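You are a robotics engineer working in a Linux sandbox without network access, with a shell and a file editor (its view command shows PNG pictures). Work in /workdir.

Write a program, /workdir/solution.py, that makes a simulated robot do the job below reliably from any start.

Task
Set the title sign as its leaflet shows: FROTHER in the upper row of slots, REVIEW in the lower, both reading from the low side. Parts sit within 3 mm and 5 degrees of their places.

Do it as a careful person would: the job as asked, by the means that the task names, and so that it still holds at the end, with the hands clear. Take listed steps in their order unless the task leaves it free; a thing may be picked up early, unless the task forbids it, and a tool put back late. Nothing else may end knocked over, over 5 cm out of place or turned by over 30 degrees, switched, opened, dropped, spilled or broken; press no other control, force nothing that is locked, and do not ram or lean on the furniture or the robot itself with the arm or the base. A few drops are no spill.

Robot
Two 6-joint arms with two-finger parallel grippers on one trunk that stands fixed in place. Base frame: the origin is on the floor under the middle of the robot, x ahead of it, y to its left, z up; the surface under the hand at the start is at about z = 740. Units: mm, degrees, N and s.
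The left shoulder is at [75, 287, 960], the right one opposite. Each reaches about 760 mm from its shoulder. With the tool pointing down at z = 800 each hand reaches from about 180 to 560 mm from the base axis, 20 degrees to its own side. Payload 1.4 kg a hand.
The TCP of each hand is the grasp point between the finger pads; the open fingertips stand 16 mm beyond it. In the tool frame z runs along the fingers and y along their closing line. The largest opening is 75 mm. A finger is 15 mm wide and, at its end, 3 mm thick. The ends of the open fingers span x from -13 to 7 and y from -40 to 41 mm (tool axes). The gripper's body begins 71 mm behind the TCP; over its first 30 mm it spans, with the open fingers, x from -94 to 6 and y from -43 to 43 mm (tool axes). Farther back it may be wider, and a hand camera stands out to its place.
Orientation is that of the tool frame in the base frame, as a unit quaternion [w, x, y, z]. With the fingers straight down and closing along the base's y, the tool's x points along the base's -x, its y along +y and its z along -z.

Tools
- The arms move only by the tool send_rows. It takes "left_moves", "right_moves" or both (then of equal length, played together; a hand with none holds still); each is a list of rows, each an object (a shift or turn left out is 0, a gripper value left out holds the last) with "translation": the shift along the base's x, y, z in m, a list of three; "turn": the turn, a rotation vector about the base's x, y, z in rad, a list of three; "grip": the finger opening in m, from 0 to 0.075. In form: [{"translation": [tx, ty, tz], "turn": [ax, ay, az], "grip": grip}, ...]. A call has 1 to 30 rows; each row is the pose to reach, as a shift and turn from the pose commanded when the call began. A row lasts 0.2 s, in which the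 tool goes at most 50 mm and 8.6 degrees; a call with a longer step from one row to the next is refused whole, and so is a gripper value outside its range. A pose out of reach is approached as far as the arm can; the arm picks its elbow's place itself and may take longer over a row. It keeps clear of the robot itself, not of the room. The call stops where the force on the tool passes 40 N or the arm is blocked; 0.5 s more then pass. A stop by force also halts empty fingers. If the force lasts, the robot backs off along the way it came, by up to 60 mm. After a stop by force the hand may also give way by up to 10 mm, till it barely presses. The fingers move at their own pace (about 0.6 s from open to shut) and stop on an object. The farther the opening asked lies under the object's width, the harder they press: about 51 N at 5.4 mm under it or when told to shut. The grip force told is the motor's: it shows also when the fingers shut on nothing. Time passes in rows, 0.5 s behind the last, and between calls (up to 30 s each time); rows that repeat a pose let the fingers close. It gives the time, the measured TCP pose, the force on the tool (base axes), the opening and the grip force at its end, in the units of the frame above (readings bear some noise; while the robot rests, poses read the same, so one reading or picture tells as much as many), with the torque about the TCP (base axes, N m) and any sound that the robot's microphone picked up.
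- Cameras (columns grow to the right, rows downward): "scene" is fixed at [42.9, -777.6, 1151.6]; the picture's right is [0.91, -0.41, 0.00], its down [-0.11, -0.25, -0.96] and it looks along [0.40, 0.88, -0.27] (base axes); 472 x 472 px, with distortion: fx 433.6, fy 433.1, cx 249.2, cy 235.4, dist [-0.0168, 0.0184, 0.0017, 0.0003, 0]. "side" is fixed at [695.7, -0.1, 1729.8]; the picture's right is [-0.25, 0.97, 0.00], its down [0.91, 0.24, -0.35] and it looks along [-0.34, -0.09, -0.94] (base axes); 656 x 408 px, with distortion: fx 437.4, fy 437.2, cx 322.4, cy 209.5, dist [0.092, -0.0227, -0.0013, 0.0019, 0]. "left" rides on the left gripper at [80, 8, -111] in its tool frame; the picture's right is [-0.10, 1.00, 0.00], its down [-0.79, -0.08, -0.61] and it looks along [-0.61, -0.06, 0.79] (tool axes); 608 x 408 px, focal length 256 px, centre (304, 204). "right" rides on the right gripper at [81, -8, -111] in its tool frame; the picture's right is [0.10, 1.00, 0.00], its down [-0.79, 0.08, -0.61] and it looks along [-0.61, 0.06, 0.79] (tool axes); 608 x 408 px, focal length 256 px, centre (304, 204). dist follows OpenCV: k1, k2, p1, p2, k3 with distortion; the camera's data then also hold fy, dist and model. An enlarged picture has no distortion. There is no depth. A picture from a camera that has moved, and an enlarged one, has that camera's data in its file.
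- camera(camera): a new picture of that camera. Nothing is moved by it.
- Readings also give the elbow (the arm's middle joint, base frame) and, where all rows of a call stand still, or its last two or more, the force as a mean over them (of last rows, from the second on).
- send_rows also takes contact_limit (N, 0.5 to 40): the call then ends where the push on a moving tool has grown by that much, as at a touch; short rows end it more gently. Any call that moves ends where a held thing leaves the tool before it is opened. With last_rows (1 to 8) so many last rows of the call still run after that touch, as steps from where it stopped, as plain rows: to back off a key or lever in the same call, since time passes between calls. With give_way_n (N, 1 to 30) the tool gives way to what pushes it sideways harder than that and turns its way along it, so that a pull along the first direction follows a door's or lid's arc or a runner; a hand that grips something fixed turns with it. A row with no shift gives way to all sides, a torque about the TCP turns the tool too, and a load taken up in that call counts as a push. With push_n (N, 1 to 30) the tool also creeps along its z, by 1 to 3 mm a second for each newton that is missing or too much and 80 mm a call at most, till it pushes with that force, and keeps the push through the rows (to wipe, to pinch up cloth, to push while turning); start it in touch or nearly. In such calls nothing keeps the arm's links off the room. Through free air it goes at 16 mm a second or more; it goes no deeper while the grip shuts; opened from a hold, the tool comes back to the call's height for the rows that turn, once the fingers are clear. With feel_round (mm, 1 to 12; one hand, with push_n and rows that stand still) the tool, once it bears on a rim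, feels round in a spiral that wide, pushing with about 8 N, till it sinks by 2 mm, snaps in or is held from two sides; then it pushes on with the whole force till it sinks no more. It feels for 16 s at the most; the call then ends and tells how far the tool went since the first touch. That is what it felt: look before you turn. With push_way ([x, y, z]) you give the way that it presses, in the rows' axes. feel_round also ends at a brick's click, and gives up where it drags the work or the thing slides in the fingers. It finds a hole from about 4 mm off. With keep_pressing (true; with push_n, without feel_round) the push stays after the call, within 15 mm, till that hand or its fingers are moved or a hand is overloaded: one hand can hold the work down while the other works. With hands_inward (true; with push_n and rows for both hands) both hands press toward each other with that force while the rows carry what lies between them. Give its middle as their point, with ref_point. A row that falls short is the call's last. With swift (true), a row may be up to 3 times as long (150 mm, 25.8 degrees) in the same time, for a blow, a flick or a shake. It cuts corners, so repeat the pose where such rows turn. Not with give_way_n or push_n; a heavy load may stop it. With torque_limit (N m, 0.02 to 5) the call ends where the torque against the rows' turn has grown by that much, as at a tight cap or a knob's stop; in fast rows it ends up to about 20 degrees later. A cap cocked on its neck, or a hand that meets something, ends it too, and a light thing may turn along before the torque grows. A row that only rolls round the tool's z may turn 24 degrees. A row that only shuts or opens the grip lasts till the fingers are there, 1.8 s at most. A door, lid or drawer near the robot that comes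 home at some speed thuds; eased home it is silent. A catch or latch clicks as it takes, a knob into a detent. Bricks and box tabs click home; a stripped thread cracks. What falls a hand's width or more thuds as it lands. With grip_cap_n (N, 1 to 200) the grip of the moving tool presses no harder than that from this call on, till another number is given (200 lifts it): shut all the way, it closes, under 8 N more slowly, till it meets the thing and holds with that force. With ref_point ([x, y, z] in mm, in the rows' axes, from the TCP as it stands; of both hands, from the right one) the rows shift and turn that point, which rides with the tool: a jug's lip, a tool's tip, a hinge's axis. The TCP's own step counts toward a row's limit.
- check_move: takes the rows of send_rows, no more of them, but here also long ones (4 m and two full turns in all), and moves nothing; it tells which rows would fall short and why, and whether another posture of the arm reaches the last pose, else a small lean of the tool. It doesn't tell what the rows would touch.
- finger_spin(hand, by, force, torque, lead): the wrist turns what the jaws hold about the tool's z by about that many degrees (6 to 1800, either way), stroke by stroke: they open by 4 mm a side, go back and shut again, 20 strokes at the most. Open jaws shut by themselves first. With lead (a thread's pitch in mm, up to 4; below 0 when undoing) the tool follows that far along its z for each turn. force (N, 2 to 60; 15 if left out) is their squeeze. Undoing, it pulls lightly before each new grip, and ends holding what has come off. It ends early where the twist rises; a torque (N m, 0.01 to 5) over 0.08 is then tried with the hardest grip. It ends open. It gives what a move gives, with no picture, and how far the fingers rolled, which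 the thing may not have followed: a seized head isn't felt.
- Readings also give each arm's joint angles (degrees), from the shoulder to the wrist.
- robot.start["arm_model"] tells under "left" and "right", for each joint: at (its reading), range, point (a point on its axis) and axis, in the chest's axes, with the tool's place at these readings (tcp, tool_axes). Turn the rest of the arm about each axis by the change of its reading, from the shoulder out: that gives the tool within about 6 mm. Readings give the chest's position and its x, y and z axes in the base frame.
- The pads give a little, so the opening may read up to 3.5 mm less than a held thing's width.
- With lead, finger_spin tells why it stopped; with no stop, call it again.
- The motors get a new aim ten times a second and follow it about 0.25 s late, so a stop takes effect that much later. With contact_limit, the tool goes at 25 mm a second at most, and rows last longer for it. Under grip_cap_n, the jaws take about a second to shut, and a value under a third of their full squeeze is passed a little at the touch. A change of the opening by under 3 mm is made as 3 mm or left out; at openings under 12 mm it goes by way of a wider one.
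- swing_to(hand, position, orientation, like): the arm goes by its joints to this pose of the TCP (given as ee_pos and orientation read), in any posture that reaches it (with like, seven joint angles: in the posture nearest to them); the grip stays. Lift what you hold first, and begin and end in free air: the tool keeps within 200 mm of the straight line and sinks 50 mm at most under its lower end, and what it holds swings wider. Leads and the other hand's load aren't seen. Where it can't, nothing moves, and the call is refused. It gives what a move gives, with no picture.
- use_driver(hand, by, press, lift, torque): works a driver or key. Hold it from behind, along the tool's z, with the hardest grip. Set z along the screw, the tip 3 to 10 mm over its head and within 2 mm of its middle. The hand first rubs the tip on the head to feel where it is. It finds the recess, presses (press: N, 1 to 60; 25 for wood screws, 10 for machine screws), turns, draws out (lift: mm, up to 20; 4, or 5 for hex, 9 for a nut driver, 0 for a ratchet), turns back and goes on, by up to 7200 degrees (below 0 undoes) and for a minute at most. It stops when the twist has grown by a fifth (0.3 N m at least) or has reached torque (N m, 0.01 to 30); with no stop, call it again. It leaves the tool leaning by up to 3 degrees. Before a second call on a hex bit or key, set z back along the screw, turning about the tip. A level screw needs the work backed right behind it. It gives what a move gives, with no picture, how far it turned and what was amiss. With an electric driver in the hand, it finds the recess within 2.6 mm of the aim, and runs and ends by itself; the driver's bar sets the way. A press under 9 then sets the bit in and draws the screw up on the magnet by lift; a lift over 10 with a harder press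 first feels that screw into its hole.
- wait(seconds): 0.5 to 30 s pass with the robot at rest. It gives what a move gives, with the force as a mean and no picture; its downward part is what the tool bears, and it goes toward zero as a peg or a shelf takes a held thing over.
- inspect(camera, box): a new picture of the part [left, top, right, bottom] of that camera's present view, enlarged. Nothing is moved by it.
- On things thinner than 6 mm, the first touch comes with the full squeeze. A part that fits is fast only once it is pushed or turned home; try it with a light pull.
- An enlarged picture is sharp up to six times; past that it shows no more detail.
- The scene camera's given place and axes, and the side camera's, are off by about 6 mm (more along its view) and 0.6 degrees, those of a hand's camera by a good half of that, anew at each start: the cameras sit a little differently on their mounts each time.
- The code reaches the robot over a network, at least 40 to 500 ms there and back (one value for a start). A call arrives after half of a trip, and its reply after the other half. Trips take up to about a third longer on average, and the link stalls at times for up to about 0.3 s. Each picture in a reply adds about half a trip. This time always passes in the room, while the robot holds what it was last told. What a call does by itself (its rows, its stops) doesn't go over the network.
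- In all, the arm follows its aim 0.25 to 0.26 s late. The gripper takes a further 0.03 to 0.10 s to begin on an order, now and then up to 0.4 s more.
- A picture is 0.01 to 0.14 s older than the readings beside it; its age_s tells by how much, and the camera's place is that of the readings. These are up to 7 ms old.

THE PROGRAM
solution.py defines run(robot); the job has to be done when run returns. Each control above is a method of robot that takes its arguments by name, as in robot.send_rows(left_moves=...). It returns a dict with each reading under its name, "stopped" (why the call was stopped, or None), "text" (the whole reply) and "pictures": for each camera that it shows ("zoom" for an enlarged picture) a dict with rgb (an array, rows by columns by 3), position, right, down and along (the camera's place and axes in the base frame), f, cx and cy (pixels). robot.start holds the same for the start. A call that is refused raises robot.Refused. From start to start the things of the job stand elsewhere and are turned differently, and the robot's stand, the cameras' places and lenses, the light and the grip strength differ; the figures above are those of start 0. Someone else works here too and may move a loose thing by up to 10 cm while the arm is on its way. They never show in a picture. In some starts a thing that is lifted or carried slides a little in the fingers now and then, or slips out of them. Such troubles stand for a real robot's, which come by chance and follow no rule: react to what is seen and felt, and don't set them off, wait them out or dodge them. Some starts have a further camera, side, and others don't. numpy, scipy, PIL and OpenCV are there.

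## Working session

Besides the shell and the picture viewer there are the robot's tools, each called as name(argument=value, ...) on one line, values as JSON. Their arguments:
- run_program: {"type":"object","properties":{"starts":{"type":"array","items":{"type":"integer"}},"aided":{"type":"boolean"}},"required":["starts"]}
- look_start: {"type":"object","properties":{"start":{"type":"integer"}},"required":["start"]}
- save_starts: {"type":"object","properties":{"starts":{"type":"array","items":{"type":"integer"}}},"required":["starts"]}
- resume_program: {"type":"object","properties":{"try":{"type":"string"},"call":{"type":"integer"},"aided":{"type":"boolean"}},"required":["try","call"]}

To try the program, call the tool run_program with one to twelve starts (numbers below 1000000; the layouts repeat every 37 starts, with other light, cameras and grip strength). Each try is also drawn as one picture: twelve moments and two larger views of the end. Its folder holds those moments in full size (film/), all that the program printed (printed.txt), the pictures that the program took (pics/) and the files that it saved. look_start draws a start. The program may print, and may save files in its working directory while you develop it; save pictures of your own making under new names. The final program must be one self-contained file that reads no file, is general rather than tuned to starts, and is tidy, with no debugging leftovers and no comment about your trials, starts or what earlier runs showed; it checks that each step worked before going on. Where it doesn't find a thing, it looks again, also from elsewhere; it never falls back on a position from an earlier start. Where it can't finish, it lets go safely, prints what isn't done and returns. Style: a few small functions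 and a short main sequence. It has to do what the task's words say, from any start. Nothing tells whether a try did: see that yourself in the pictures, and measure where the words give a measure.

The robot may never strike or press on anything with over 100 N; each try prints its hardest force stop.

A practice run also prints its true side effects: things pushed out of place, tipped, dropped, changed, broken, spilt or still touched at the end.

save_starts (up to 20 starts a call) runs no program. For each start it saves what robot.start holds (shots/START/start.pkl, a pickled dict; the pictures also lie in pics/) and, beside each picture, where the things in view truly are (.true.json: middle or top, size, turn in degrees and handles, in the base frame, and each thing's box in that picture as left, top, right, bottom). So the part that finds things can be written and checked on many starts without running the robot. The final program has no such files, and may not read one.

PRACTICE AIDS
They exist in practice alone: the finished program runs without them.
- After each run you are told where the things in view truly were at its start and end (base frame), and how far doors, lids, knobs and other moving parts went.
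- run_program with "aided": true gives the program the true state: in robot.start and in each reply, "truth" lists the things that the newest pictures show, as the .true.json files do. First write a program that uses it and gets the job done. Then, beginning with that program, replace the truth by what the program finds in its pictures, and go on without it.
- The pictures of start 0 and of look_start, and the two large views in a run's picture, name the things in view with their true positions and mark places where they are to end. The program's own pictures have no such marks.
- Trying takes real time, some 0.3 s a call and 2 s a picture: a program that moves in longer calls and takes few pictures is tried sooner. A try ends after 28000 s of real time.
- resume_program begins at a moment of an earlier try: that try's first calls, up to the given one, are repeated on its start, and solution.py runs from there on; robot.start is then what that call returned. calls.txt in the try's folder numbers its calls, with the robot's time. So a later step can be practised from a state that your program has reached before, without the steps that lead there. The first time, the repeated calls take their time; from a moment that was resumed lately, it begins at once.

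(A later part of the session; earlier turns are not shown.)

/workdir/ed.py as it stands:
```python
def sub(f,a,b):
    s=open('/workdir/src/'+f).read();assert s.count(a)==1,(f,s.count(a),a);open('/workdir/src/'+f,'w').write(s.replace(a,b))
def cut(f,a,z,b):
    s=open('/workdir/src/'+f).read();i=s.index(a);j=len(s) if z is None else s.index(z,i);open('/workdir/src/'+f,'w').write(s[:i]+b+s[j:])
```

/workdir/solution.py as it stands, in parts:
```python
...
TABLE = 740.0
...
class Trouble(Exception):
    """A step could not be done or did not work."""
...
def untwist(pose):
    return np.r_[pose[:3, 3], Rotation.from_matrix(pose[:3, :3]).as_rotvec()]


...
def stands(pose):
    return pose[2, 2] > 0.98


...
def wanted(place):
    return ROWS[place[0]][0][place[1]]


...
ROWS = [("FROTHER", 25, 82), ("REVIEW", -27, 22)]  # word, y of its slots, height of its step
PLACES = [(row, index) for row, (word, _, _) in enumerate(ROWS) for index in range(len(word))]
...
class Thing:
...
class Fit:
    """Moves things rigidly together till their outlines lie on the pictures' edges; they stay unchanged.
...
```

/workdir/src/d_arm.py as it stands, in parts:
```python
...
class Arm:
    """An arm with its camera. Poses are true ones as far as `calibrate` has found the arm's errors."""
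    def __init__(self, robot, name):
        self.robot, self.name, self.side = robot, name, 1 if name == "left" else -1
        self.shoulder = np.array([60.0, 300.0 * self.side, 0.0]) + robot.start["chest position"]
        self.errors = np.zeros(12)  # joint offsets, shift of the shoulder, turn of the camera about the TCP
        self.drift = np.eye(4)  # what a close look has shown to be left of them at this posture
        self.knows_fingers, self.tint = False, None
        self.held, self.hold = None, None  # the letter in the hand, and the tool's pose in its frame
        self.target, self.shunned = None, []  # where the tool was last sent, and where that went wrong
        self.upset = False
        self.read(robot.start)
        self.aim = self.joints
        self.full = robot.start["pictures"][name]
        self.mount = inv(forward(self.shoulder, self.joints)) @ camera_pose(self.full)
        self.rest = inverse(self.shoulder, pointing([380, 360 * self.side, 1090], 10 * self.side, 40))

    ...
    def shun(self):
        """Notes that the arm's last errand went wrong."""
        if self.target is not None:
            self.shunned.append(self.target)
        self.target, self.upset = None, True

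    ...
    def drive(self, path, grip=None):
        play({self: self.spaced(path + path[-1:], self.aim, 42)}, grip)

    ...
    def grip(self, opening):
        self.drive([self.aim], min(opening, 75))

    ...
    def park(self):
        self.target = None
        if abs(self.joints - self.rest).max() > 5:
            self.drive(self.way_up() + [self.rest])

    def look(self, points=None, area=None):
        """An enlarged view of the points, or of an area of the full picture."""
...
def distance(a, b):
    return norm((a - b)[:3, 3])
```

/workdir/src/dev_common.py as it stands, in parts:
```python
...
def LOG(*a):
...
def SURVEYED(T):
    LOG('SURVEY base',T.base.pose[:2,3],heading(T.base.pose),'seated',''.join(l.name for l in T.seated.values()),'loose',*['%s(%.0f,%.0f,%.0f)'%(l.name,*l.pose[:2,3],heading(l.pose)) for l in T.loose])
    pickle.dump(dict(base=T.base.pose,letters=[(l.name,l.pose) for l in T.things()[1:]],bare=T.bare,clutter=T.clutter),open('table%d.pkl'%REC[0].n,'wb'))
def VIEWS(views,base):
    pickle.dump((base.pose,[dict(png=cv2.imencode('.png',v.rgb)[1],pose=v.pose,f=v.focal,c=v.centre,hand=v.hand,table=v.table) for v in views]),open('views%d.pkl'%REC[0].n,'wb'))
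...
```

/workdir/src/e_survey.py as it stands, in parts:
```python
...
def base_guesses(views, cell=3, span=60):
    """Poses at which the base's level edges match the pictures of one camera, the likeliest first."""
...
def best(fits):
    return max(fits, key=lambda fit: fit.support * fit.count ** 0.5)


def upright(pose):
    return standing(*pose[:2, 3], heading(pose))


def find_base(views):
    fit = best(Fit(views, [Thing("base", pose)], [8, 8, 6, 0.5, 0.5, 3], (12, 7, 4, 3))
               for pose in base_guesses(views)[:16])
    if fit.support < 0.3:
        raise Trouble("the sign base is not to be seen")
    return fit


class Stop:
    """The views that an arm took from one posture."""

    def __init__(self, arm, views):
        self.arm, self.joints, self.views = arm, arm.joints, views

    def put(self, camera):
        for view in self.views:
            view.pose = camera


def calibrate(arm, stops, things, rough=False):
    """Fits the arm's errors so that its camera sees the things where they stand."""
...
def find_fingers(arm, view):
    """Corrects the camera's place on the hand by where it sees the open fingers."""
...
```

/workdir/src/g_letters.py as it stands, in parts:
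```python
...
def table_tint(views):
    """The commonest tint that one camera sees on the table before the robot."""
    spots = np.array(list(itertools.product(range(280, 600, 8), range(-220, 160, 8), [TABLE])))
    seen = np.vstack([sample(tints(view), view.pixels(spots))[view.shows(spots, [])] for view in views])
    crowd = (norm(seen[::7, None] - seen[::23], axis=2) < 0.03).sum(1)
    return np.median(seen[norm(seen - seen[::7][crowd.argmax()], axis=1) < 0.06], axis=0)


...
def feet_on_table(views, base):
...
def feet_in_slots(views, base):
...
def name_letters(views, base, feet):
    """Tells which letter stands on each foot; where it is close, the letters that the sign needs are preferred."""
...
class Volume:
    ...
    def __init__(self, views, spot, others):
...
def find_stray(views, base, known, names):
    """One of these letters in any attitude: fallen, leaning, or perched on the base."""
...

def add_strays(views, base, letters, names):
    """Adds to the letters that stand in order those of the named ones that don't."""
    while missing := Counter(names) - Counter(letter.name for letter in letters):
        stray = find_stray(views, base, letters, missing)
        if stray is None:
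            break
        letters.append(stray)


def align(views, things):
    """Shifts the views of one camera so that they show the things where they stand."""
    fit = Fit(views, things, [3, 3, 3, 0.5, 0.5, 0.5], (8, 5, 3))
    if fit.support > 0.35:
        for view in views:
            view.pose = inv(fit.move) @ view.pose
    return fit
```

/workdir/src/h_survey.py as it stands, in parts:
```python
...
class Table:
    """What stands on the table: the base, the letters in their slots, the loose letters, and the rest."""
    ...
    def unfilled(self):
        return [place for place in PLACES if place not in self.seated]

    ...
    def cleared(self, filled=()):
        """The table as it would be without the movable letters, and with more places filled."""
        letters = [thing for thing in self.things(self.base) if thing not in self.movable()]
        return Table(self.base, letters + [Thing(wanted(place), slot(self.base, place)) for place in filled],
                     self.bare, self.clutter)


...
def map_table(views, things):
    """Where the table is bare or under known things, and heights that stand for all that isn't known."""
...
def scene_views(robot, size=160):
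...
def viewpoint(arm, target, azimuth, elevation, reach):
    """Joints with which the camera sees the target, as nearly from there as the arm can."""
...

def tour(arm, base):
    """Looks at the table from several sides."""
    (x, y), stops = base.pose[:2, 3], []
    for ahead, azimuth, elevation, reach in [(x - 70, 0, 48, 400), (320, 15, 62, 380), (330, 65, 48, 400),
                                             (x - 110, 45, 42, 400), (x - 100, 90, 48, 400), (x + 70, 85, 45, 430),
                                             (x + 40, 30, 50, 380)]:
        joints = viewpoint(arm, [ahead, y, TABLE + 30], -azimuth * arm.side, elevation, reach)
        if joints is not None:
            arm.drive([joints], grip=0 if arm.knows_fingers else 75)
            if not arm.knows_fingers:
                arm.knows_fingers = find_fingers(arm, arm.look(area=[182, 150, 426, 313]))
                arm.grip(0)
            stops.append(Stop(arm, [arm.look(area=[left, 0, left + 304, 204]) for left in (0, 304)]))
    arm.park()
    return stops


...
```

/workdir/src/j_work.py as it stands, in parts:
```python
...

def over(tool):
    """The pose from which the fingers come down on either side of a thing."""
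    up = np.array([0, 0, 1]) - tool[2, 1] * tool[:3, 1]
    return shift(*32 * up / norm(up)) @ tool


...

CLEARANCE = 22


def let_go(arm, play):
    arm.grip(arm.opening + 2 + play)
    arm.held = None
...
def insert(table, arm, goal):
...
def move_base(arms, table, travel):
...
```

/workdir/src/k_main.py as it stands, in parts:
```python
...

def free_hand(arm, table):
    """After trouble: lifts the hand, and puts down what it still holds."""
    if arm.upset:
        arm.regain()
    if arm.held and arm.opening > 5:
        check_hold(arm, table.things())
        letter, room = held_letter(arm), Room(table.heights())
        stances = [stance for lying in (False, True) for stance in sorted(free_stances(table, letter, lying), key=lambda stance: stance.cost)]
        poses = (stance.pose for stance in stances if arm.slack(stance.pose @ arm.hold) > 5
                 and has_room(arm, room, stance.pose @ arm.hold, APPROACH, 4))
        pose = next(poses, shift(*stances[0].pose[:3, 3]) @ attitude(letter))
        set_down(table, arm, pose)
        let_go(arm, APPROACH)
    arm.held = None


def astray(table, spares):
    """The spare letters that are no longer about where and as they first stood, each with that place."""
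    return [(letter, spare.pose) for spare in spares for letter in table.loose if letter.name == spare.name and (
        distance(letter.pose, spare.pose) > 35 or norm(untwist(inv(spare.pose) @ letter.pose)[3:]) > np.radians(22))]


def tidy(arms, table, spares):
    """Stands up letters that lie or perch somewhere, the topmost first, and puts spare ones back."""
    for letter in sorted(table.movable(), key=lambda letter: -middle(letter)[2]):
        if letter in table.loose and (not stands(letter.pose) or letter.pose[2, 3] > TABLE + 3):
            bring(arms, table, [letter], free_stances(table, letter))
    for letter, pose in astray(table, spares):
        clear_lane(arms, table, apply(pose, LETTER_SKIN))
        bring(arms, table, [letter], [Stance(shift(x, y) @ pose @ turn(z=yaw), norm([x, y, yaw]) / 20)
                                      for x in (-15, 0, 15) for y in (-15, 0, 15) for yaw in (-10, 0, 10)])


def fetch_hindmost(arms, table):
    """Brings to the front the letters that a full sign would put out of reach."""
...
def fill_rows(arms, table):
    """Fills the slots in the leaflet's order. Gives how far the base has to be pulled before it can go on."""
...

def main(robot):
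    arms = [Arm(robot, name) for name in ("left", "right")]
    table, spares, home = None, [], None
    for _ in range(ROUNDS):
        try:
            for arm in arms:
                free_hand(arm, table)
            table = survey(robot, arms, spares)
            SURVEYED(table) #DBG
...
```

```bash
cd /workdir; mkdir -p bak/src6; cp src/* bak/src6/; cat > /tmp/e1.py <<'EOF'
import sys; sys.path.insert(0,'/workdir')
from ed import *
cut('e_survey.py','def find_base(views):','class Stop:','''def find_base(views, doubt=1):
    """The base in the views of one camera; `doubt` tells how many times more than a fixed camera it may be off."""
    return best(Fit(views, [Thing("base", pose)], doubt * np.array([8, 8, 6, 0.5, 0.5, 3]), (12 * doubt, 7 * doubt, 4, 3))
                for pose in base_guesses(views)[:16])


''')
cut('h_survey.py','def tour(arm, base):',None,'''def tour(arm, x, y):
    """Looks at the table about that spot from several sides."""
    stops = []
    for ahead, azimuth, elevation, reach in [(x - 70, 0, 48, 400), (320, 15, 62, 380), (330, 65, 48, 400),
                                             (x - 110, 45, 42, 400), (x - 100, 90, 48, 400), (x + 70, 85, 45, 430),
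                                             (x + 40, 30, 50, 380)]:
        joints = viewpoint(arm, [ahead, y, TABLE + 30], -azimuth * arm.side, elevation, reach)
        if joints is not None:
            arm.drive([joints], grip=0 if arm.knows_fingers else 75)
            if not arm.knows_fingers:
                arm.knows_fingers = find_fingers(arm, arm.look(area=[182, 150, 426, 313]))
                arm.grip(0)
            stops.append(Stop(arm, [arm.look(area=[left, 0, left + 304, 204]) for left in (0, 304)]))
    arm.park()
    return stops


def first_sight(robot, arms):
    """The base, and the scene camera's views of it. If they don't show it, the hands' cameras look for it."""
    scene = scene_views(robot)
    fit = find_base(scene)
    if fit.support < 0.3:
        scene, fit = [], best(find_base(stop.views, 3) for arm in arms for stop in tour(arm, 480, 0))
    if fit.support < 0.3:
        raise Trouble("the sign base is not to be seen")
    base = Thing("base", upright(fit.pose))
    for view in scene:
        view.pose = base.pose @ inv(fit.pose) @ view.pose
    return base, scene


def bring_together(scene, tours, base):
    """Calibrates the arms, and gives all views placed so that they agree."""
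    cameras = [scene] + [[view for stop in stops for view in stop.views] for stops in tours.values()]
    for views in filter(None, cameras):
        tint = table_tint(views)
        for view in views:
            view.table = tint
    for arm, stops in tours.items():
        calibrate(arm, stops, [base], rough=True)
        calibrate(arm, stops, [base])
    feet = feet_on_table(sum(cameras, []), base)
    for arm, stops in tours.items():
        calibrate(arm, stops, [base, *feet])
    for views in filter(None, [scene] + [stop.views for stops in tours.values() for stop in stops]):
        align(views, [base, *feet])
    return sum(cameras, [])


def survey(robot, arms, spares):
    """Finds the base and the letters; while some are missing, it looks farther to the sides."""
    for arm in arms:
        arm.park()
    base, scene = first_sight(robot, arms)
    tours, names = {arm: [] for arm in arms}, Counter([*map(wanted, PLACES), *[spare.name for spare in spares]])
    for aside in (0, -170, 170):
        for arm in arms:
            tours[arm] += tour(arm, *base.pose[:2, 3] + [0, aside])
        views = bring_together(scene, tours, base)
        VIEWS(views, base) #DBG
        letters = name_letters(views, base, feet_on_table(views, base) + feet_in_slots(views, base))
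        if add_strays(views, base, letters, names):
            break
    return Table(base, letters, *map_table(views, [base, *letters]))
''')
cut('g_letters.py','def add_strays','def align','''def add_strays(views, base, letters, names):
    """Adds to the letters that stand in order those of the named ones that don't. Tells whether all were found."""
    while missing := names - Counter(letter.name for letter in letters):
        stray = find_stray(views, base, letters, missing)
        if stray is None:
            return False
        letters.append(stray)
    return True


''')
sub('g_letters.py','''            view.pose = inv(fit.move) @ view.pose
    return fit
''','''            view.pose = inv(fit.move) @ view.pose
''')
sub('d_arm.py','self.knows_fingers, self.tint = False, None','self.knows_fingers = False')
sub('e_survey.py','''    def __init__(self, arm, views):
        self.arm, self.joints, self.views = arm, arm.joints, views
''','''    def __init__(self, joints, views):
        self.joints, self.views = joints, views
''')
sub('h_survey.py','Stop(arm, [','Stop(arm.joints, [')
cut('k_main.py','def astray','def tidy','''def astray(table, spares):
    """The spare letters that have been knocked over or spun on the spot, each with its first pose."""
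    return [(letter, spare.pose) for spare in spares for letter in table.loose if letter.name == spare.name
            and norm(untwist(inv(spare.pose) @ letter.pose)[3:]) > np.radians(22)
            and (not stands(letter.pose) or distance(letter.pose, spare.pose) < 35)]


''')
cut('k_main.py','def main',None,'''def finish(arms, table, spares):
    """Leaves the hands empty and clear, and prints what isn't done."""
    for arm in arms:
        try:
            free_hand(arm, table)
            arm.park()
        except (Trouble, arm.robot.Refused) as trouble:
            print(f"Not done: the {arm.name} hand isn't clear, as {trouble}.")
    missing = [f"{wanted(place)} ({ROWS[place[0]][0]}, slot {place[1] + 1})" for place in (table.unfilled() if table else PLACES)]
    print("Not done: " + ", ".join(missing) if missing else "The sign is set.")
    for letter, _ in astray(table, spares):
        print(f"Not done: the spare {letter.name} is not back as it stood.")


def main(robot):
    """Surveys and works by turns, till a survey shows nothing more that can be done."""
    arms = [Arm(robot, name) for name in ("left", "right")]
    table, spares, home, patience = None, [], None, 2
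    for _ in range(ROUNDS):
        try:
            for arm in arms:
                free_hand(arm, table)
            table = survey(robot, arms, spares)
            SURVEYED(table) #DBG
            spares, loose, x = spares or table.cleared().loose, list(table.loose), table.base.pose[0, 3]
            tidy(arms, table, spares)
            fetch_hindmost(arms, table)
            if pull := fill_rows(arms, table):
                home = home or x
                move_base(arms, table, -pull)
            elif table.loose != loose:
                continue
            elif table.unfilled() and patience:
                patience -= 1
            elif home and abs(home - x) > 25:
                move_base(arms, table, home - x)
            else:
                break
        except (Trouble, robot.Refused) as trouble:
            print(f"Looking again, as {trouble}.")
            LOG('TROUBLE', trouble) #DBG
            for arm in arms:
                arm.shun()
    finish(arms, table, spares)
''')
sub('k_main.py','''
def free_hand(arm, table):''','''
ROUNDS = 16  # surveys at the most


def free_hand(arm, table):''')
sub('j_work.py','''

CLEARANCE = 22

''','\n')
sub('j_work.py','''def over(tool):''','''CLEARANCE = 22  # kept around a carried letter and the hand


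def over(tool):''')
EOF
python3 /tmp/e1.py; ./mk.sh dev_common.py; python3 -c "import solution"; python3 -m pyflakes solution.py 2>&1 | head; grep -n "\.tint\|stop.arm\|Stop(" solution.py; sed -n '/^def convey/,/^def let_go/p' solution.py | tail -8
```

```text
python3.13: No module named pyflakes
1033:            stops.append(Stop(arm.joints, [arm.look(area=[left, 0, left + 304, 204]) for left in (0, 304)]))
    levels = ndimage.maximum_filter1d(poses[:, 2, 3] + rises, 3).clip(max=TRAVEL)
    low = arm.solve(np.array([shift(z=level - pose[2, 3]) @ pose for pose, level in zip(poses, levels)])[1:-1])
    across = np.where(slack(low)[:, None] > 0, low, high)
    LOG('convey', levels.round()[::3]) #DBG
    arm.drive(settled([*arm.column(start, 0, levels[0])[::-1], *across, *arm.column(tool, height, levels[-1])], SWAY))


def let_go(arm, play):
```

run_program(starts=[2,12,15,17], aided=true)

```text
start 2: the program ran to its end; ended at 4264 s after 2394 calls; force stops 0; side effects: ts e11 is still touched; picture: runs/026_start2/film.png
truly, at the start (base frame, mm): stepped sign base middle [596.0, -142.0, 781.0], turned 92.0 degrees; f letter block middle [480.0, -198.0, 771.0], turned 106.0 degrees; r letter block middle [257.0, 50.0, 771.0], turned -168.0 degrees; o letter block middle [430.0, -185.0, 771.0], turned -156.0 degrees; t letter block middle [365.0, -299.0, 771.0], turned -47.0 degrees; h letter block middle [423.0, -71.0, 771.0], turned -5.0 degrees; e letter block middle [360.0, 39.0, 771.0], turned -177.0 degrees; r letter block middle [510.0, -53.0, 771.0], turned 122.0 degrees; r letter block middle [431.0, -6.0, 771.0], turned 3.0 degrees; e letter block middle [321.0, -155.0, 771.0], turned -36.0 degrees; v letter block middle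 [493.0, -101.0, 771.0], turned -173.0 degrees; i letter block middle [444.0, -321.0, 771.0], turned -162.0 degrees; e letter block middle [374.0, -216.0, 771.0], turned -92.0 degrees; w letter block middle [448.0, 60.0, 771.0], turned 33.0 degrees; p letter block middle [280.0, -5.0, 771.0], turned -75.0 degrees; l letter block middle [280.0, -230.0, 771.0], turned -71.0 degrees
truly, at the end (base frame, mm): stepped sign base middle [464.0, -110.0, 781.0], turned 92.0 degrees; f letter block middle [443.0, -239.0, 842.0], turned 92.0 degrees; r letter block middle [442.0, -196.0, 842.0], turned 92.0 degrees; o letter block middle [441.0, -153.0, 842.0], turned -88.0 degrees; t letter block middle [449.0, -108.0, 846.0], turned -88.0 degrees; h letter block middle [438.0, -68.0, 842.0], turned -88.0 degrees; e letter block middle [437.0, -25.0, 842.0], turned 92.0 degrees; r letter block middle [495.0, -217.0, 782.0], turned 92.0 degrees; r letter block middle [436.0, 19.0, 842.0], turned 92.0 degrees; e letter block middle [490.0, -44.0, 782.0], turned 91.0 degrees; v letter block middle [492.0, -131.0, 782.0], turned -88.0 degrees; i letter block middle [491.0, -87.0, 782.0], turned -89.0 degrees; e letter block middle [333.0, -60.0, 893.0], turned 57.0 degrees; w letter block middle [488.0, -2.0, 782.0], turned -89.0 degrees; p letter block middle [280.0, -5.0, 771.0], turned -75.0 degrees; l letter block middle [280.0, -230.0, 771.0], turned -71.0 degrees
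Looking again, as a move ended early: stopped in row 19 (right hand): the held thing left the tool; the commanded pose is now the measured one.
Looking again, as the E doesn't get down to the table.
Not done: the left hand isn't clear, as a move ended early: stopped in row 1 (right hand): the arm was blocked (hand on something outside); the commanded pose is now the measured one.
Not done: the right hand isn't clear, as a move ended early: out of reach.
Not done: E (REVIEW, slot 2)

start 12: the program ran to its end; ended at 3121 s after 1907 calls; force stops 0; side effects: none; picture: runs/026_start12/film.png
truly, at the start (base frame, mm): stepped sign base middle [558.0, 5.0, 781.0], turned 81.0 degrees; f letter block middle [472.0, -266.0, 771.0], turned -102.0 degrees; r letter block middle [453.0, 126.0, 771.0], turned -18.0 degrees; o letter block middle [347.0, 112.0, 771.0], turned -15.0 degrees; t letter block middle [334.0, -87.0, 771.0], turned -158.0 degrees; h letter block middle [436.0, -133.0, 771.0], turned -106.0 degrees; e letter block middle [520.0, -202.0, 771.0], turned -30.0 degrees; r letter block middle [405.0, -3.0, 771.0], turned -173.0 degrees; r letter block middle [452.0, 60.0, 771.0], turned -107.0 degrees; e letter block middle [287.0, 66.0, 771.0], turned 137.0 degrees; v letter block middle [359.0, -183.0, 771.0], turned -51.0 degrees; i letter block middle [352.0, -249.0, 771.0], turned -96.0 degrees; e letter block middle [407.0, -237.0, 771.0], turned 169.0 degrees; w letter block middle [347.0, 52.0, 771.0], turned 35.0 degrees; p letter block middle [280.0, -5.0, 771.0], turned -75.0 degrees; capsule sleeve middle [345.0, -465.0, 760.0], turned 0.0 degrees
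truly, at the end (base frame, mm): stepped sign base middle [542.0, 0.0, 781.0], turned 82.0 degrees; f letter block middle [500.0, -124.0, 842.0], turned 82.0 degrees; r letter block middle [535.0, 131.0, 842.0], turned 82.0 degrees; o letter block middle [512.0, -39.0, 842.0], turned -98.0 degrees; t letter block middle [518.0, 4.0, 842.0], turned -98.0 degrees; h letter block middle [523.0, 46.0, 842.0], turned -98.0 degrees; e letter block middle [578.0, 61.0, 782.0], turned 82.0 degrees; r letter block middle [506.0, -82.0, 842.0], turned 82.0 degrees; r letter block middle [555.0, -109.0, 782.0], turned 82.0 degrees; e letter block middle [529.0, 89.0, 842.0], turned 82.0 degrees; v letter block middle [566.0, -25.0, 782.0], turned -97.0 degrees; i letter block middle [572.0, 18.0, 782.0], turned 82.0 degrees; e letter block middle [561.0, -67.0, 782.0], turned 82.0 degrees; w letter block middle [584.0, 103.0, 782.0], turned -98.0 degrees; address label middle [505.0, -410.0, 815.0], turned -90.0 degrees; tamper box middle [335.0, -375.0, 760.0], turned 0.0 degrees
Looking again, as a move ended early: stopped in row 7 (left hand): the held thing left the tool; the commanded pose is now the measured one.
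Looking again, as the E was not caught.
Looking again, as the left camera doesn't find the sign base.
Looking again, as the left camera doesn't find the sign base.
Looking again, as the left camera doesn't find the sign base.
Looking again, as the left camera doesn't find the sign base.
Looking again, as the left camera doesn't find the sign base.
The sign is set.

start 15: the program ran to its end; ended at 2843 s after 1363 calls; force stops 0; side effects: none; picture: runs/026_start15/film.png
truly, at the start (base frame, mm): stepped sign base middle [687.0, 73.0, 781.0], turned 92.0 degrees; f letter block middle [361.0, 226.0, 771.0], turned 156.0 degrees; r letter block middle [517.0, -241.0, 771.0], turned -28.0 degrees; o letter block middle [528.0, 79.0, 771.0], turned -18.0 degrees; t letter block middle [528.0, -171.0, 771.0], turned 15.0 degrees; h letter block middle [581.0, 76.0, 771.0], turned 111.0 degrees; e letter block middle [412.0, -77.0, 771.0], turned 151.0 degrees; r letter block middle [696.0, -178.0, 771.0], turned 158.0 degrees; r letter block middle [516.0, 27.0, 771.0], turned 6.0 degrees; e letter block middle [465.0, 216.0, 771.0], turned 90.0 degrees; v letter block middle [358.0, -204.0, 771.0], turned -137.0 degrees; i letter block middle [594.0, -203.0, 771.0], turned -35.0 degrees; e letter block middle [402.0, 170.0, 771.0], turned -131.0 degrees; w letter block middle [535.0, -109.0, 771.0], turned 147.0 degrees; p letter block middle [380.0, 95.0, 771.0], turned -75.0 degrees; brown carton left bottom flap middle [413.0, -510.0, 748.0], turned to 0.0 degrees (shut 90.0, open 0.0)
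truly, at the end (base frame, mm): stepped sign base middle [687.0, 73.0, 781.0], turned 91.0 degrees; f letter block middle [665.0, -56.0, 842.0], turned 91.0 degrees; r letter block middle [659.0, 202.0, 842.0], turned 92.0 degrees; o letter block middle [663.0, 29.0, 842.0], turned -88.0 degrees; t letter block middle [662.0, 72.0, 842.0], turned 91.0 degrees; h letter block middle [661.0, 115.0, 842.0], turned 91.0 degrees; e letter block middle [394.0, 43.0, 771.0], turned -1.0 degrees; r letter block middle [696.0, -178.0, 771.0], turned 158.0 degrees; r letter block middle [664.0, -14.0, 842.0], turned 91.0 degrees; e letter block middle [659.0, 158.0, 842.0], turned 90.0 degrees; v letter block middle [368.0, -7.0, 771.0], turned -121.0 degrees; i letter block middle [370.0, 219.0, 771.0], turned 180.0 degrees; e letter block middle [402.0, 170.0, 771.0], turned -131.0 degrees; w letter block middle [346.0, 144.0, 771.0], turned 59.0 degrees; capsule sleeve middle [445.0, -365.0, 760.0], turned 0.0 degrees; tamper box middle [435.0, -275.0, 760.0], turned 0.0 degrees
truly, parts that move: brown carton left bottom flap turns from 90 (shut) to 0 (open) degrees: 0 at the start, 0 to 0 on the way, 0 at the end
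Looking again, as the F doesn't go into its slot.
Looking again, as a move ended early: stopped in row 18 (right hand): the held thing left the tool; the commanded pose is now the measured one.
Looking again, as the T doesn't go into its slot.
Looking again, as a move ended early: stopped in row 6 (left hand): the held thing left the tool; the commanded pose is now the measured one.
Looking again, as the I can't be moved out of the way.
Looking again, as the I doesn't get down to the table.
Looking again, as the W doesn't get down to the table.
Looking again, as the W doesn't get down to the table.
Looking again, as the W doesn't get down to the table.
Looking again, as the E doesn't get down to the table.
Looking again, as the E doesn't get down to the table.
Looking again, as the right hand can't move the base.
Looking again, as the E doesn't get down to the table.
Looking again, as the E can't be moved out of the way.
Looking again, as the E can't be moved out of the way.
Looking again, as the left camera doesn't find the sign base.
Not done: R (REVIEW, slot 1), E (REVIEW, slot 2), V (REVIEW, slot 3), I (REVIEW, slot 4), E (REVIEW, slot 5), W (REVIEW, slot 6)

start 17: the program ran to its end; ended at 4163 s after 2374 calls; force stops 0; side effects: none; picture: runs/026_start17/film.png
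truly, at the start (base frame, mm): stepped sign base middle [604.0, -137.0, 781.0], turned 91.0 degrees; f letter block middle [441.0, -140.0, 771.0], turned -100.0 degrees; r letter block middle [492.0, -33.0, 771.0], turned 35.0 degrees; o letter block middle [351.0, 82.0, 771.0], turned 63.0 degrees; t letter block middle [509.0, -311.0, 771.0], turned 124.0 degrees; h letter block middle [483.0, -87.0, 771.0], turned -70.0 degrees; e letter block middle [511.0, -368.0, 771.0], turned 71.0 degrees; r letter block middle [461.0, -242.0, 771.0], turned -122.0 degrees; r letter block middle [654.0, 72.0, 771.0], turned -153.0 degrees; e letter block middle [409.0, 80.0, 771.0], turned 95.0 degrees; v letter block middle [396.0, -298.0, 771.0], turned -177.0 degrees; i letter block middle [568.0, 79.0, 771.0], turned 34.0 degrees; e letter block middle [344.0, -175.0, 771.0], turned -143.0 degrees; w letter block middle [364.0, -112.0, 771.0], turned -120.0 degrees; l letter block middle [380.0, -230.0, 771.0], turned -71.0 degrees; p letter block middle [380.0, -5.0, 771.0], turned -75.0 degrees
truly, at the end (base frame, mm): stepped sign base middle [592.0, -119.0, 781.0], turned 89.0 degrees; f letter block middle [564.0, -247.0, 842.0], turned 89.0 degrees; r letter block middle [565.0, -204.0, 842.0], turned 89.0 degrees; o letter block middle [566.0, -161.0, 842.0], turned 89.0 degrees; t letter block middle [567.0, -118.0, 842.0], turned 89.0 degrees; h letter block middle [568.0, -75.0, 842.0], turned -91.0 degrees; e letter block middle [620.0, -55.0, 782.0], turned 89.0 degrees; r letter block middle [616.0, -226.0, 782.0], turned 88.0 degrees; r letter block middle [570.0, 11.0, 842.0], turned 89.0 degrees; e letter block middle [569.0, -32.0, 842.0], turned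 88.0 degrees; v letter block middle [618.0, -141.0, 782.0], turned 89.0 degrees; i letter block middle [619.0, -98.0, 782.0], turned 89.0 degrees; e letter block middle [617.0, -184.0, 782.0], turned 89.0 degrees; w letter block middle [621.0, -12.0, 782.0], turned -91.0 degrees; tamper box middle [435.0, -375.0, 760.0], turned 0.0 degrees; orange t-shirt middle [410.0, 445.0, 749.0], its own corners (two of the hem, then the upper outer ends) [[438.0, 460.0, 748.0], [516.0, 539.0, 755.0], [490.0, 220.0, 741.0], [511.0, 512.0, 748.0]], the middle of its top edge [534.0, 475.0, 742.0], 46% lying open
truly, parts that move: brown carton left bottom flap turns from 90 (shut) to 0 (open) degrees: 0 at the start, 0 to 0 on the way, 0 at the end; brown carton front bottom flap turns from 90 (shut) to 0 (open) degrees: 0 at the start, 0 to 0 on the way, 0 at the end
Looking again, as the left camera doesn't find the sign base.
Looking again, as the left camera doesn't find the sign base.
Looking again, as the left camera doesn't find the sign base.
Looking again, as the left camera doesn't find the sign base.
Looking again, as the left camera doesn't find the sign base.
Not done: R (REVIEW, slot 1), E (REVIEW, slot 2), V (REVIEW, slot 3), I (REVIEW, slot 4), E (REVIEW, slot 5), W (REVIEW, slot 6)
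```

```bash
cd /workdir; for s in 2 12; do echo "--- $s"; grep "TROUBLE\|SURVEY\|clamp\|together\|short\|blocker\|MISS" runs/026_start$s/log.txt | cut -c1-180; done
```

```text
--- 2
56 SURVEY base [ 589.6 -157.2] 91.5 seated  loose I(437,-336,18) T(358,-315,133) L(274,-245,-71) E(368,-232,-92) F(474,-214,106) O(423,-201,24) E(315,-170,-36) V(487,-116,7) H(417,
150 clamp left 2.3 10 [142  54   0  54]
150 clamp right 2.6 7 [142  64  -6  26]
150 blocker V
162 blocker R
173 blocker W
193 clamped 39.8 41.0
193 short [8. 8.] [12. 12.]
194 together [ -2.9   0.1 -18.6] [ -4.   -0.2 -17.9]
194 short [6.6 5.9] [20. 20.]
195 together [ -6.7   1.  -23.8] [ -8.   -0.3 -21.9]
195 short [5.2 4. ] [26.6 25.9]
196 together [ -8.6   2.3 -26.5] [-10.4   0.3 -22.3]
196 short [2.7 0.4] [31.8 29.9]
197 together [ -9.8   2.8 -29.2] [-11.3   0.4 -22.7]
197 short [2.7 0.4] [34.5 30.3]
198 together [-10.4   2.2 -31.1] [-11.3   0.7 -22.6]
199 together [-11.4   5.4 -25. ] [-11.1   4.3 -21.8]
200 together [-9.   5.9  5.2] [-8.4  4.8  4.8]
255 SURVEY base [ 502.1 -144.9] 91.3 seated FROTHER loose I(441,-331,18) L(277,-240,-71) E(371,-226,-92) E(318,-165,-36) V(422,-120,91) R(395,-44,60) P(276,-14,-74) W(420,78,30)
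291 TROUBLE a move ended early: stopped in row 19 (right hand): the held thing left the tool; the commanded pose is now the measured one
390 SURVEY base [ 501.9 -145.6] 91.2 seated FROTHERR loose I(440,-332,18) L(276,-241,-71) E(318,-166,-36) V(422,-120,91) P(276,-15,-74) W(420,78,30) E(532,-204,94)
635 SURVEY base [ 502.1 -145. ] 91.3 seated FROTHERR loose L(276,-241,-71) P(276,-14,-74)
773 SURVEY base [ 502.  -145.3] 91.2 seated FROTHERR loose L(276,-241,-71) P(276,-15,-74)
867 SURVEY base [ 502.  -145.4] 91.2 seated FROTHERREEWVI loose L(277,-240,-71) P(277,-14,-74)
867 clamp left 2.3 10 [142  54   6  46]
867 clamp right 2.5 7 [142  64  -6  26]
874 clamped 41.3 41.0
874 short [8. 8.] [12. 12.]
875 together [ -6.6   1.8 -18.9] [ -6.   -1.  -17.3]
875 short [6.9 5.3] [20. 20.]
876 together [-12.4   2.8 -23.8] [-11.1   0.5 -21.7]
876 short [4.9 4.4] [26.9 25.3]
877 together [-15.8   4.  -26.1] [-13.2   1.3 -23.6]
877 short [2.2 1.9] [31.8 29.7]
878 together [-16.6   4.4 -27.9] [-14.2   1.3 -24.8]
878 short [1.8 1.2] [34.1 31.6]
879 together [-14.5   3.6 -21.4] [ -9.6  -0.1 -17.2]
880 together [-12.9   3.    4.4] [-9.3 -0.8  5.2]
1023 SURVEY base [ 573.4 -149.4] 92.0 seated FROTHERR loose L(273,-246,-71) P(274,-19,-75)
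1023 clamp left 2.2 10 [142  54   0  46]
1023 clamp right 2.4 7 [142  64  -6  26]
1030 clamped 39.8 41.0
1030 short [8. 8.] [12. 12.]
1031 together [ -2.8   0.8 -17.9] [ -6.2  -1.1 -18.2]
1031 short [5.9 6.2] [20. 20.]
1032 together [ -7.1   1.7 -22.2] [-10.9  -1.  -21.7]
1032 short [4.4 3.5] [25.9 26.2]
1033 together [ -9.3   2.6 -26.1] [-13.   -0.1 -24.7]
1033 short [3.8 3. ] [30.2 29.7]
1034 together [-10.6   2.9 -27.9] [-13.8  -0.1 -25. ]
1034 short [1.9 0.3] [34.1 32.7]
1035 together [-11.2   4.9 -20. ] [-13.5   3.2 -20.2]
1036 together [-8.3  4.6  5. ] [-10.4   3.1   4. ]
1179 SURVEY base [ 465.  -138.4] 91.7 seated FROTHERR loose L(277,-240,-71) P(277,-14,-74)
1179 clamp left 2.3 10 [142  54   0  54]
1179 clamp right 2.5 7 [142  64  -6  26]
1186 clamped 39.8 41.0
1186 short [8. 8.] [12. 12.]
1187 together [ -5.2   1.7 -17.1] [ -7.8   0.2 -17.8]
1187 short [5.1 5.8] [20. 20.]
1188 together [-10.1   3.3 -19.9] [-13.    0.9 -21.8]
1188 short [2.8 4. ] [25.1 25.8]
1189 together [-12.    3.7 -19.8] [-15.8   1.  -23.2]
1189 short [-0.1  1.4] [27.9 29.8]
1190 together [ -9.8   3.6 -17. ] [-12.4   0.1 -19.9]
1191 together [-8.6  3.4  5.6] [-11.2   0.    6. ]
1334 SURVEY base [ 576.  -142.8] 90.5 seated FROTHER loose L(273,-246,-71) P(274,-20,-75)
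1334 clamp left 2.3 10 [142  54   0  50]
1334 clamp right 2.3 7 [142  64   0  26]
1341 clamped 39.8 39.8
1341 short [8. 8.] [12. 12.]
1342 together [ -4.2   0.1 -18.2] [ -4.9  -0.5 -16.9]
1342 short [6.2 4.9] [20. 20.]
1343 together [ -8.7   1.5 -22.5] [-10.   -0.2 -21.2]
1343 short [4.3 4.3] [26.2 24.9]
1344 together [-10.5   2.  -26. ] [-11.8  -0.8 -23.3]
1344 short [3.5 2.1] [30.5 29.2]
1345 together [-11.3   2.  -28.3] [-12.3  -1.1 -23.2]
1345 short [ 2.3 -0.1] [34.  31.3]
1346 together [-12.    2.3 -30. ] [-12.8  -0.8 -23.1]
1347 together [-12.9   3.8 -22.9] [-11.    2.2 -19. ]
1348 together [-9.6  3.2  5.1] [-7.8  1.9  4.6]
1491 SURVEY base [ 468.1 -132.9] 90.9 seated FROTHERRIWEE loose L(277,-239,-71) P(277,-14,-74)
1491 clamp left 2.3 10 [142  54   6  46]
1491 clamp right 2.4 7 [142  64  -6  26]
1498 clamped 41.3 41.0
1498 short [8. 8.] [12. 12.]
1499 together [ -7.4   3.1 -18.1] [ -7.3   0.4 -18.3]
1499 short [6.1 6.3] [20. 20.]
1500 together [-14.9   3.6 -21.9] [-12.7   1.  -21.6]
1500 short [3.8 3.3] [26.1 26.3]
1501 together [-15.9   4.2 -23.8] [-14.1   1.7 -23.4]
1501 short [1.9 1.9] [29.9 29.6]
1502 together [-14.    5.  -21.2] [ -9.2  -0.5 -17.3]
1503 together [-13.7   3.8   4.9] [-9.2 -1.7  5.4]
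1646 SURVEY base [ 573.9 -138.7] 91.9 seated FROTHERR loose L(273,-244,-71) P(274,-18,-75)
1646 clamp left 2.2 10 [142  54   0  46]
1646 clamp right 2.4 7 [142  64  -6  26]
1654 clamped 39.8 41.3
1654 short [8. 8.] [12. 12.]
1655 together [ -2.9   0.8 -18.8] [ -6.7  -1.2 -18.3]
1655 short [6.8 6.3] [20. 20.]
1656 together [ -7.6   2.6 -23.2] [-11.9  -0.7 -21.9]
1656 short [4.5 3.6] [26.8 26.3]
1657 together [ -9.9   2.5 -27. ] [-14.   -0.4 -24.5]
1657 short [3.8 2.7] [31.2 29.9]
1658 together [-10.7   2.8 -30.2] [-14.5  -0.4 -26. ]
1658 short [3.2 1.4] [35.  32.5]
1659 together [-11.5   3.4 -31.3] [-15.8   0.2 -27.2]
1660 together [-10.5   5.2 -21.3] [-14.5   3.2 -20.3]
1661 together [-7.9  4.4  4.4] [-11.3   2.6   4. ]
1760 SURVEY base [ 465.1 -127.9] 91.5 seated FROTHERRIEWEV loose L(277,-239,-71) P(277,-13,-75)
1760 clamp left 2.3 10 [142  54   6  46]
1760 clamp right 2.5 7 [142  64  -6  26]
1767 clamped 41.0 41.0
1767 short [8. 8.] [12. 12.]
1768 together [ -8.4   2.6 -18.8] [ -7.2  -0.1 -18.5]
1768 short [6.8 6.5] [20. 20.]
1769 together [-14.7   4.1 -22.2] [-13.    0.8 -21.7]
1769 short [3.4 3.2] [26.8 26.5]
1770 together [-16.6   3.9 -24. ] [-13.2   1.1 -22. ]
1770 short [1.8 0.3] [30.2 29.7]
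1771 together [-14.3   5.4 -22. ] [-10.    0.9 -18.5]
1772 together [-13.4   5.    3.2] [-9.2 -0.1  5.3]
1915 SURVEY base [ 573.1 -131.5] 92.4 seated FROTHERR loose L(273,-245,-71) P(274,-18,-75)
1915 clamp left 2.2 10 [142  54   0  46]
1915 clamp right 2.4 7 [142  64  -6  26]
1922 clamped 39.8 41.0
1922 short [8. 8.] [12. 12.]
1923 together [ -2.8   0.4 -17.3] [ -5.7  -1.  -18. ]
1923 short [5.3 6. ] [20. 20.]
1924 together [ -6.    0.8 -22.2] [ -9.1  -1.1 -22.6]
1924 short [4.9 4.6] [25.3 26. ]
1925 together [-10.5   2.  -25.5] [-13.5  -0.3 -25.4]
1925 short [3.4 2.8] [30.2 30.6]
1926 together [-11.1   2.2 -27.9] [-14.5  -0.6 -26.9]
1926 short [2.4 1.5] [33.5 33.4]
1927 together [-11.6   2.1 -29. ] [-15.3  -0.6 -27.9]
1928 together [-11.1   2.9 -19.4] [-12.9   1.3 -20.7]
1929 together [-8.8  3.   6. ] [-10.1   2.7   5.4]
2072 SURVEY base [ 465.2 -121.1] 91.9 seated FROTHERREVWEI loose L(277,-240,-71) P(277,-13,-75)
2072 clamp left 2.3 10 [142  54   6  46]
2072 clamp right 2.5 7 [142  64  -6  26]
2079 clamped 41.0 41.0
2079 short [8. 8.] [12. 12.]
2080 together [ -8.9   2.4 -18.7] [ -7.5  -0.9 -18.4]
2080 short [6.7 6.4] [20. 20.]
2081 together [-15.6   2.8 -22.2] [-13.1   0.3 -22.6]
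2081 short [3.4 4.2] [26.7 26.4]
2082 together [-16.4   3.7 -23. ] [-13.9   0.3 -23.1]
2082 short [0.9 0.5] [30.2 30.6]
2083 together [-12.7   1.2  -6.3] [-13.4  -1.7 -15.4]
2084 together [-13.   -2.2  24.8] [-13.1  -3.2   5.4]
2227 SURVEY base [ 570.6 -129.4] 92.1 seated FROTHERR loose L(273,-246,-71) P(274,-19,-75)
2227 clamp left 2.2 10 [142  54   0  46]
2227 clamp right 2.4 7 [142  64  -6  26]
2234 clamped 39.8 41.3
2234 short [8. 8.] [12. 12.]
2235 together [ -3.    1.3 -18.7] [ -5.5   0.7 -18.2]
2235 short [6.7 6.2] [20. 20.]
2236 together [ -8.    2.2 -23.1] [-11.8  -0.1 -22.2]
2236 short [4.4 4.1] [26.7 26.2]
2237 together [ -9.8   2.3 -25.7] [-13.4  -0.4 -23.7]
2237 short [2.6 1.5] [31.1 30.2]
2238 together [-10.2   2.4 -27.5] [-13.6  -0.7 -24.3]
2238 short [1.8 0.6] [33.7 31.7]
2239 together [-10.4   3.5 -19.2] [-12.8   2.  -19.4]
2240 together [-9.3  3.6  4.4] [-11.1   2.4   4.5]
2383 SURVEY base [ 461.7 -118.6] 91.6 seated FROTHERREVWI loose L(277,-240,-71) P(277,-14,-74) E(491,-182,-89)
2392 TROUBLE the E doesn't get down to the table
--- 12
56 SURVEY base [557.4  -4.7] 80.8 seated  loose F(470,-276,-102) I(350,-258,84) E(405,-247,169) L(278,-240,-71) E(519,-212,-30) V(357,-192,129) H(435,-143,74) T(333,-96,22) R(405,-
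163 clamp left 2.3 10 [142  54   6  42]
163 clamp right 2.1 10 [142  54   0  42]
163 blocker E
175 blocker R
195 clamped 41.6 39.8
195 short [8. 8.] [12. 12.]
196 together [ -8.2   1.5 -17.9] [ -5.8   0.7 -17.5]
196 short [5.9 5.5] [20. 20.]
197 together [-11.5   2.3 -22.4] [ -9.3   0.4 -22. ]
197 short [4.4 4.5] [25.9 25.5]
198 together [-14.5   1.5 -26.2] [-11.9   0.5 -24.1]
198 short [3.8 2.1] [30.4 30. ]
199 together [-14.1   2.6 -27.6] [-11.7  -0.4 -25.1]
199 short [1.4 1. ] [34.2 32.1]
200 together [-12.3   0.6 -20.7] [ -8.8  -0.8 -16. ]
201 together [-8.7  0.4  3.6] [-6.5 -1.4  3.9]
256 SURVEY base [467.6  -6.1] 81.5 seated FROTHER loose I(350,-258,84) L(278,-239,-71) E(519,-211,-29) V(357,-192,129) E(346,-100,-150) R(368,-26,-90) P(279,-14,-75) W(347,43,35)
263 TROUBLE a move ended early: stopped in row 7 (left hand): the held thing left the tool; the commanded pose is now the measured one
318 SURVEY base [467.6  -6. ] 81.5 seated FROTHER loose I(350,-258,84) L(278,-239,-71) E(519,-212,-30) V(357,-192,129) E(346,-100,-150) R(354,-24,-105) P(279,-14,-75) W(347,43,35)
424 RES W [np.float64(-6.0), np.float64(8.0)] [0. 0.] [ 2.5  0.4 11.4] MISS
570 SURVEY base [465.2 -12.1] 81.6 seated FROTHERRE loose L(278,-250,-70) P(274,-23,-74)
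708 SURVEY base [470.5  -6.2] 80.4 seated FROTHER loose L(278,-240,-71) P(279,-13,-75)
846 SURVEY base [470.   -5.1] 80.7 seated FROTHER loose L(279,-239,-71) P(278,-13,-75)
846 clamp left 2.3 7 [142  54   6  38]
846 clamp right 2.1 7 [142  54   0  38]
853 clamped 41.6 39.8
853 short [8. 8.] [12. 12.]
854 together [ -8.3   0.1 -18. ] [ -5.4  -1.6 -15.3]
854 short [6.  3.3] [20. 20.]
855 together [-12.    0.4 -22.6] [ -8.6  -0.8 -17.6]
855 short [4.6 2.3] [26.  23.3]
856 together [-16.    0.8 -25.5] [-12.5  -0.7 -18.6]
856 short [3. 1.] [30.6 25.6]
857 together [-16.3   1.1 -26.1] [-12.4  -0.6 -17.2]
857 short [ 0.6 -1.4] [33.5 26.6]
858 together [-13.2   2.6 -20. ] [ -9.5  -1.6 -12.2]
859 together [-13.5   3.2   3.8] [-8.2 -0.  11.9]
1002 SURVEY base [546.   -5.5] 81.5 seated FROTHERR loose L(278,-241,-71) P(279,-15,-75)
1002 clamp left 2.2 10 [142  54   0  46]
1002 clamp right 2.1 7 [142  54   0  38]
1009 clamped 39.8 39.8
1009 short [8. 8.] [12. 12.]
1010 together [ -6.5   1.9 -17. ] [ -5.1  -0.2 -18.1]
1010 short [5.  6.1] [20. 20.]
1011 together [-11.8   2.  -20.7] [-10.9   0.3 -22.1]
1011 short [3.7 4. ] [25.  26.1]
1012 together [-12.9   1.3 -23. ] [-12.6  -0.  -24. ]
1012 short [2.3 2. ] [28.7 30.1]
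1013 together [-13.2   2.2 -24.9] [-11.9  -0.7 -25.2]
1013 short [1.8 1.2] [31. 32.]
1014 together [-10.1   0.9 -18.5] [-10.5  -1.3 -17.4]
1015 together [-8.5  0.1  5.1] [-9.3 -1.5  5.3]
1158 SURVEY base [454.2  -4.9] 81.3 seated FROTHEREREVWI loose L(278,-239,-71) P(279,-13,-75)
1158 clamp left 2.3 7 [142  54   6  38]
1158 clamp right 2.2 7 [142  54   0  38]
1165 clamped 41.6 39.8
1165 short [8. 8.] [12. 12.]
1166 together [ -9.    1.4 -17.1] [ -5.8  -0.8 -15.1]
1166 short [5.1 3.1] [20. 20.]
1167 together [-13.3   0.9 -21.1] [ -8.9  -1.6 -15.6]
1167 short [4.  0.5] [25.1 23.1]
1168 together [-15.1   1.3 -23.9] [-10.8  -1.2 -16.1]
1168 short [2.8 0.5] [29.1 23.6]
1169 together [-16.    2.1 -24.3] [-12.   -0.2 -15.6]
1169 short [ 0.4 -0.5] [31.9 24.1]
1170 together [-15.1   4.2 -20.6] [-9.2 -0.3 -9.7]
1171 together [-13.8   3.5   6.1] [-8.3 -0.4  5.9]
1314 SURVEY base [543.5  -4.8] 82.5 seated FROTHERRE loose L(278,-240,-71) P(279,-15,-75)
1314 clamp left 2.2 7 [142  54   0  38]
1314 clamp right 2.1 7 [142  54   0  38]
1321 clamped 39.8 39.8
1321 short [8. 8.] [12. 12.]
1322 together [ -4.5   0.8 -18. ] [ -3.3  -0.4 -17.9]
1322 short [6.  5.9] [20. 20.]
1323 together [ -9.4   1.7 -21.4] [ -9.1   0.1 -22.5]
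1323 short [3.4 4.6] [26.  25.9]
1324 together [-11.6   2.1 -21. ] [-11.7   0.2 -22.7]
1324 short [-0.5  0.2] [29.4 30.5]
1325 together [ -9.8   0.3 -16.8] [-10.7  -1.4 -17.1]
1326 together [-7.8  0.3  5.2] [-8.9 -2.5  5.7]
1469 SURVEY base [452.9  -5.6] 82.1 seated FROTHERRV loose L(278,-240,-71) P(279,-14,-75) E(471,-73,-97)
1477 TROUBLE the E was not caught
1620 SURVEY base [453.1  -4.8] 82.3 seated FROTHERRVEEWI loose L(278,-240,-71) P(279,-14,-75)
1620 clamp left 2.2 7 [142  54   0  38]
1620 clamp right 2.1 7 [142  54   0  38]
1627 clamped 39.8 39.8
1627 short [8. 8.] [12. 12.]
1628 together [-4.9  0.4 -8.1] [ -3.3  -2.2 -15.4]
1628 short [-3.9  3.4] [20. 20.]
1629 together [-4.9 -0.1 -6.8] [ -4.6  -2.1 -17.7]
1629 short [-5.2  2.3] [20.  23.4]
1630 together [-5.4 -0.6 -6.6] [ -5.   -1.8 -18.1]
1630 short [-5.4  0.4] [20.  25.7]
1631 together [-13.5  -0.6  -4.9] [-13.4  -4.7 -14. ]
1632 together [-12.9  -1.9  17.4] [-13.   -4.8   7.6]
1687 TROUBLE the left camera doesn't find the sign base
1741 TROUBLE the left camera doesn't find the sign base
1795 TROUBLE the left camera doesn't find the sign base
1849 TROUBLE the left camera doesn't find the sign base
1903 TROUBLE the left camera doesn't find the sign base
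```

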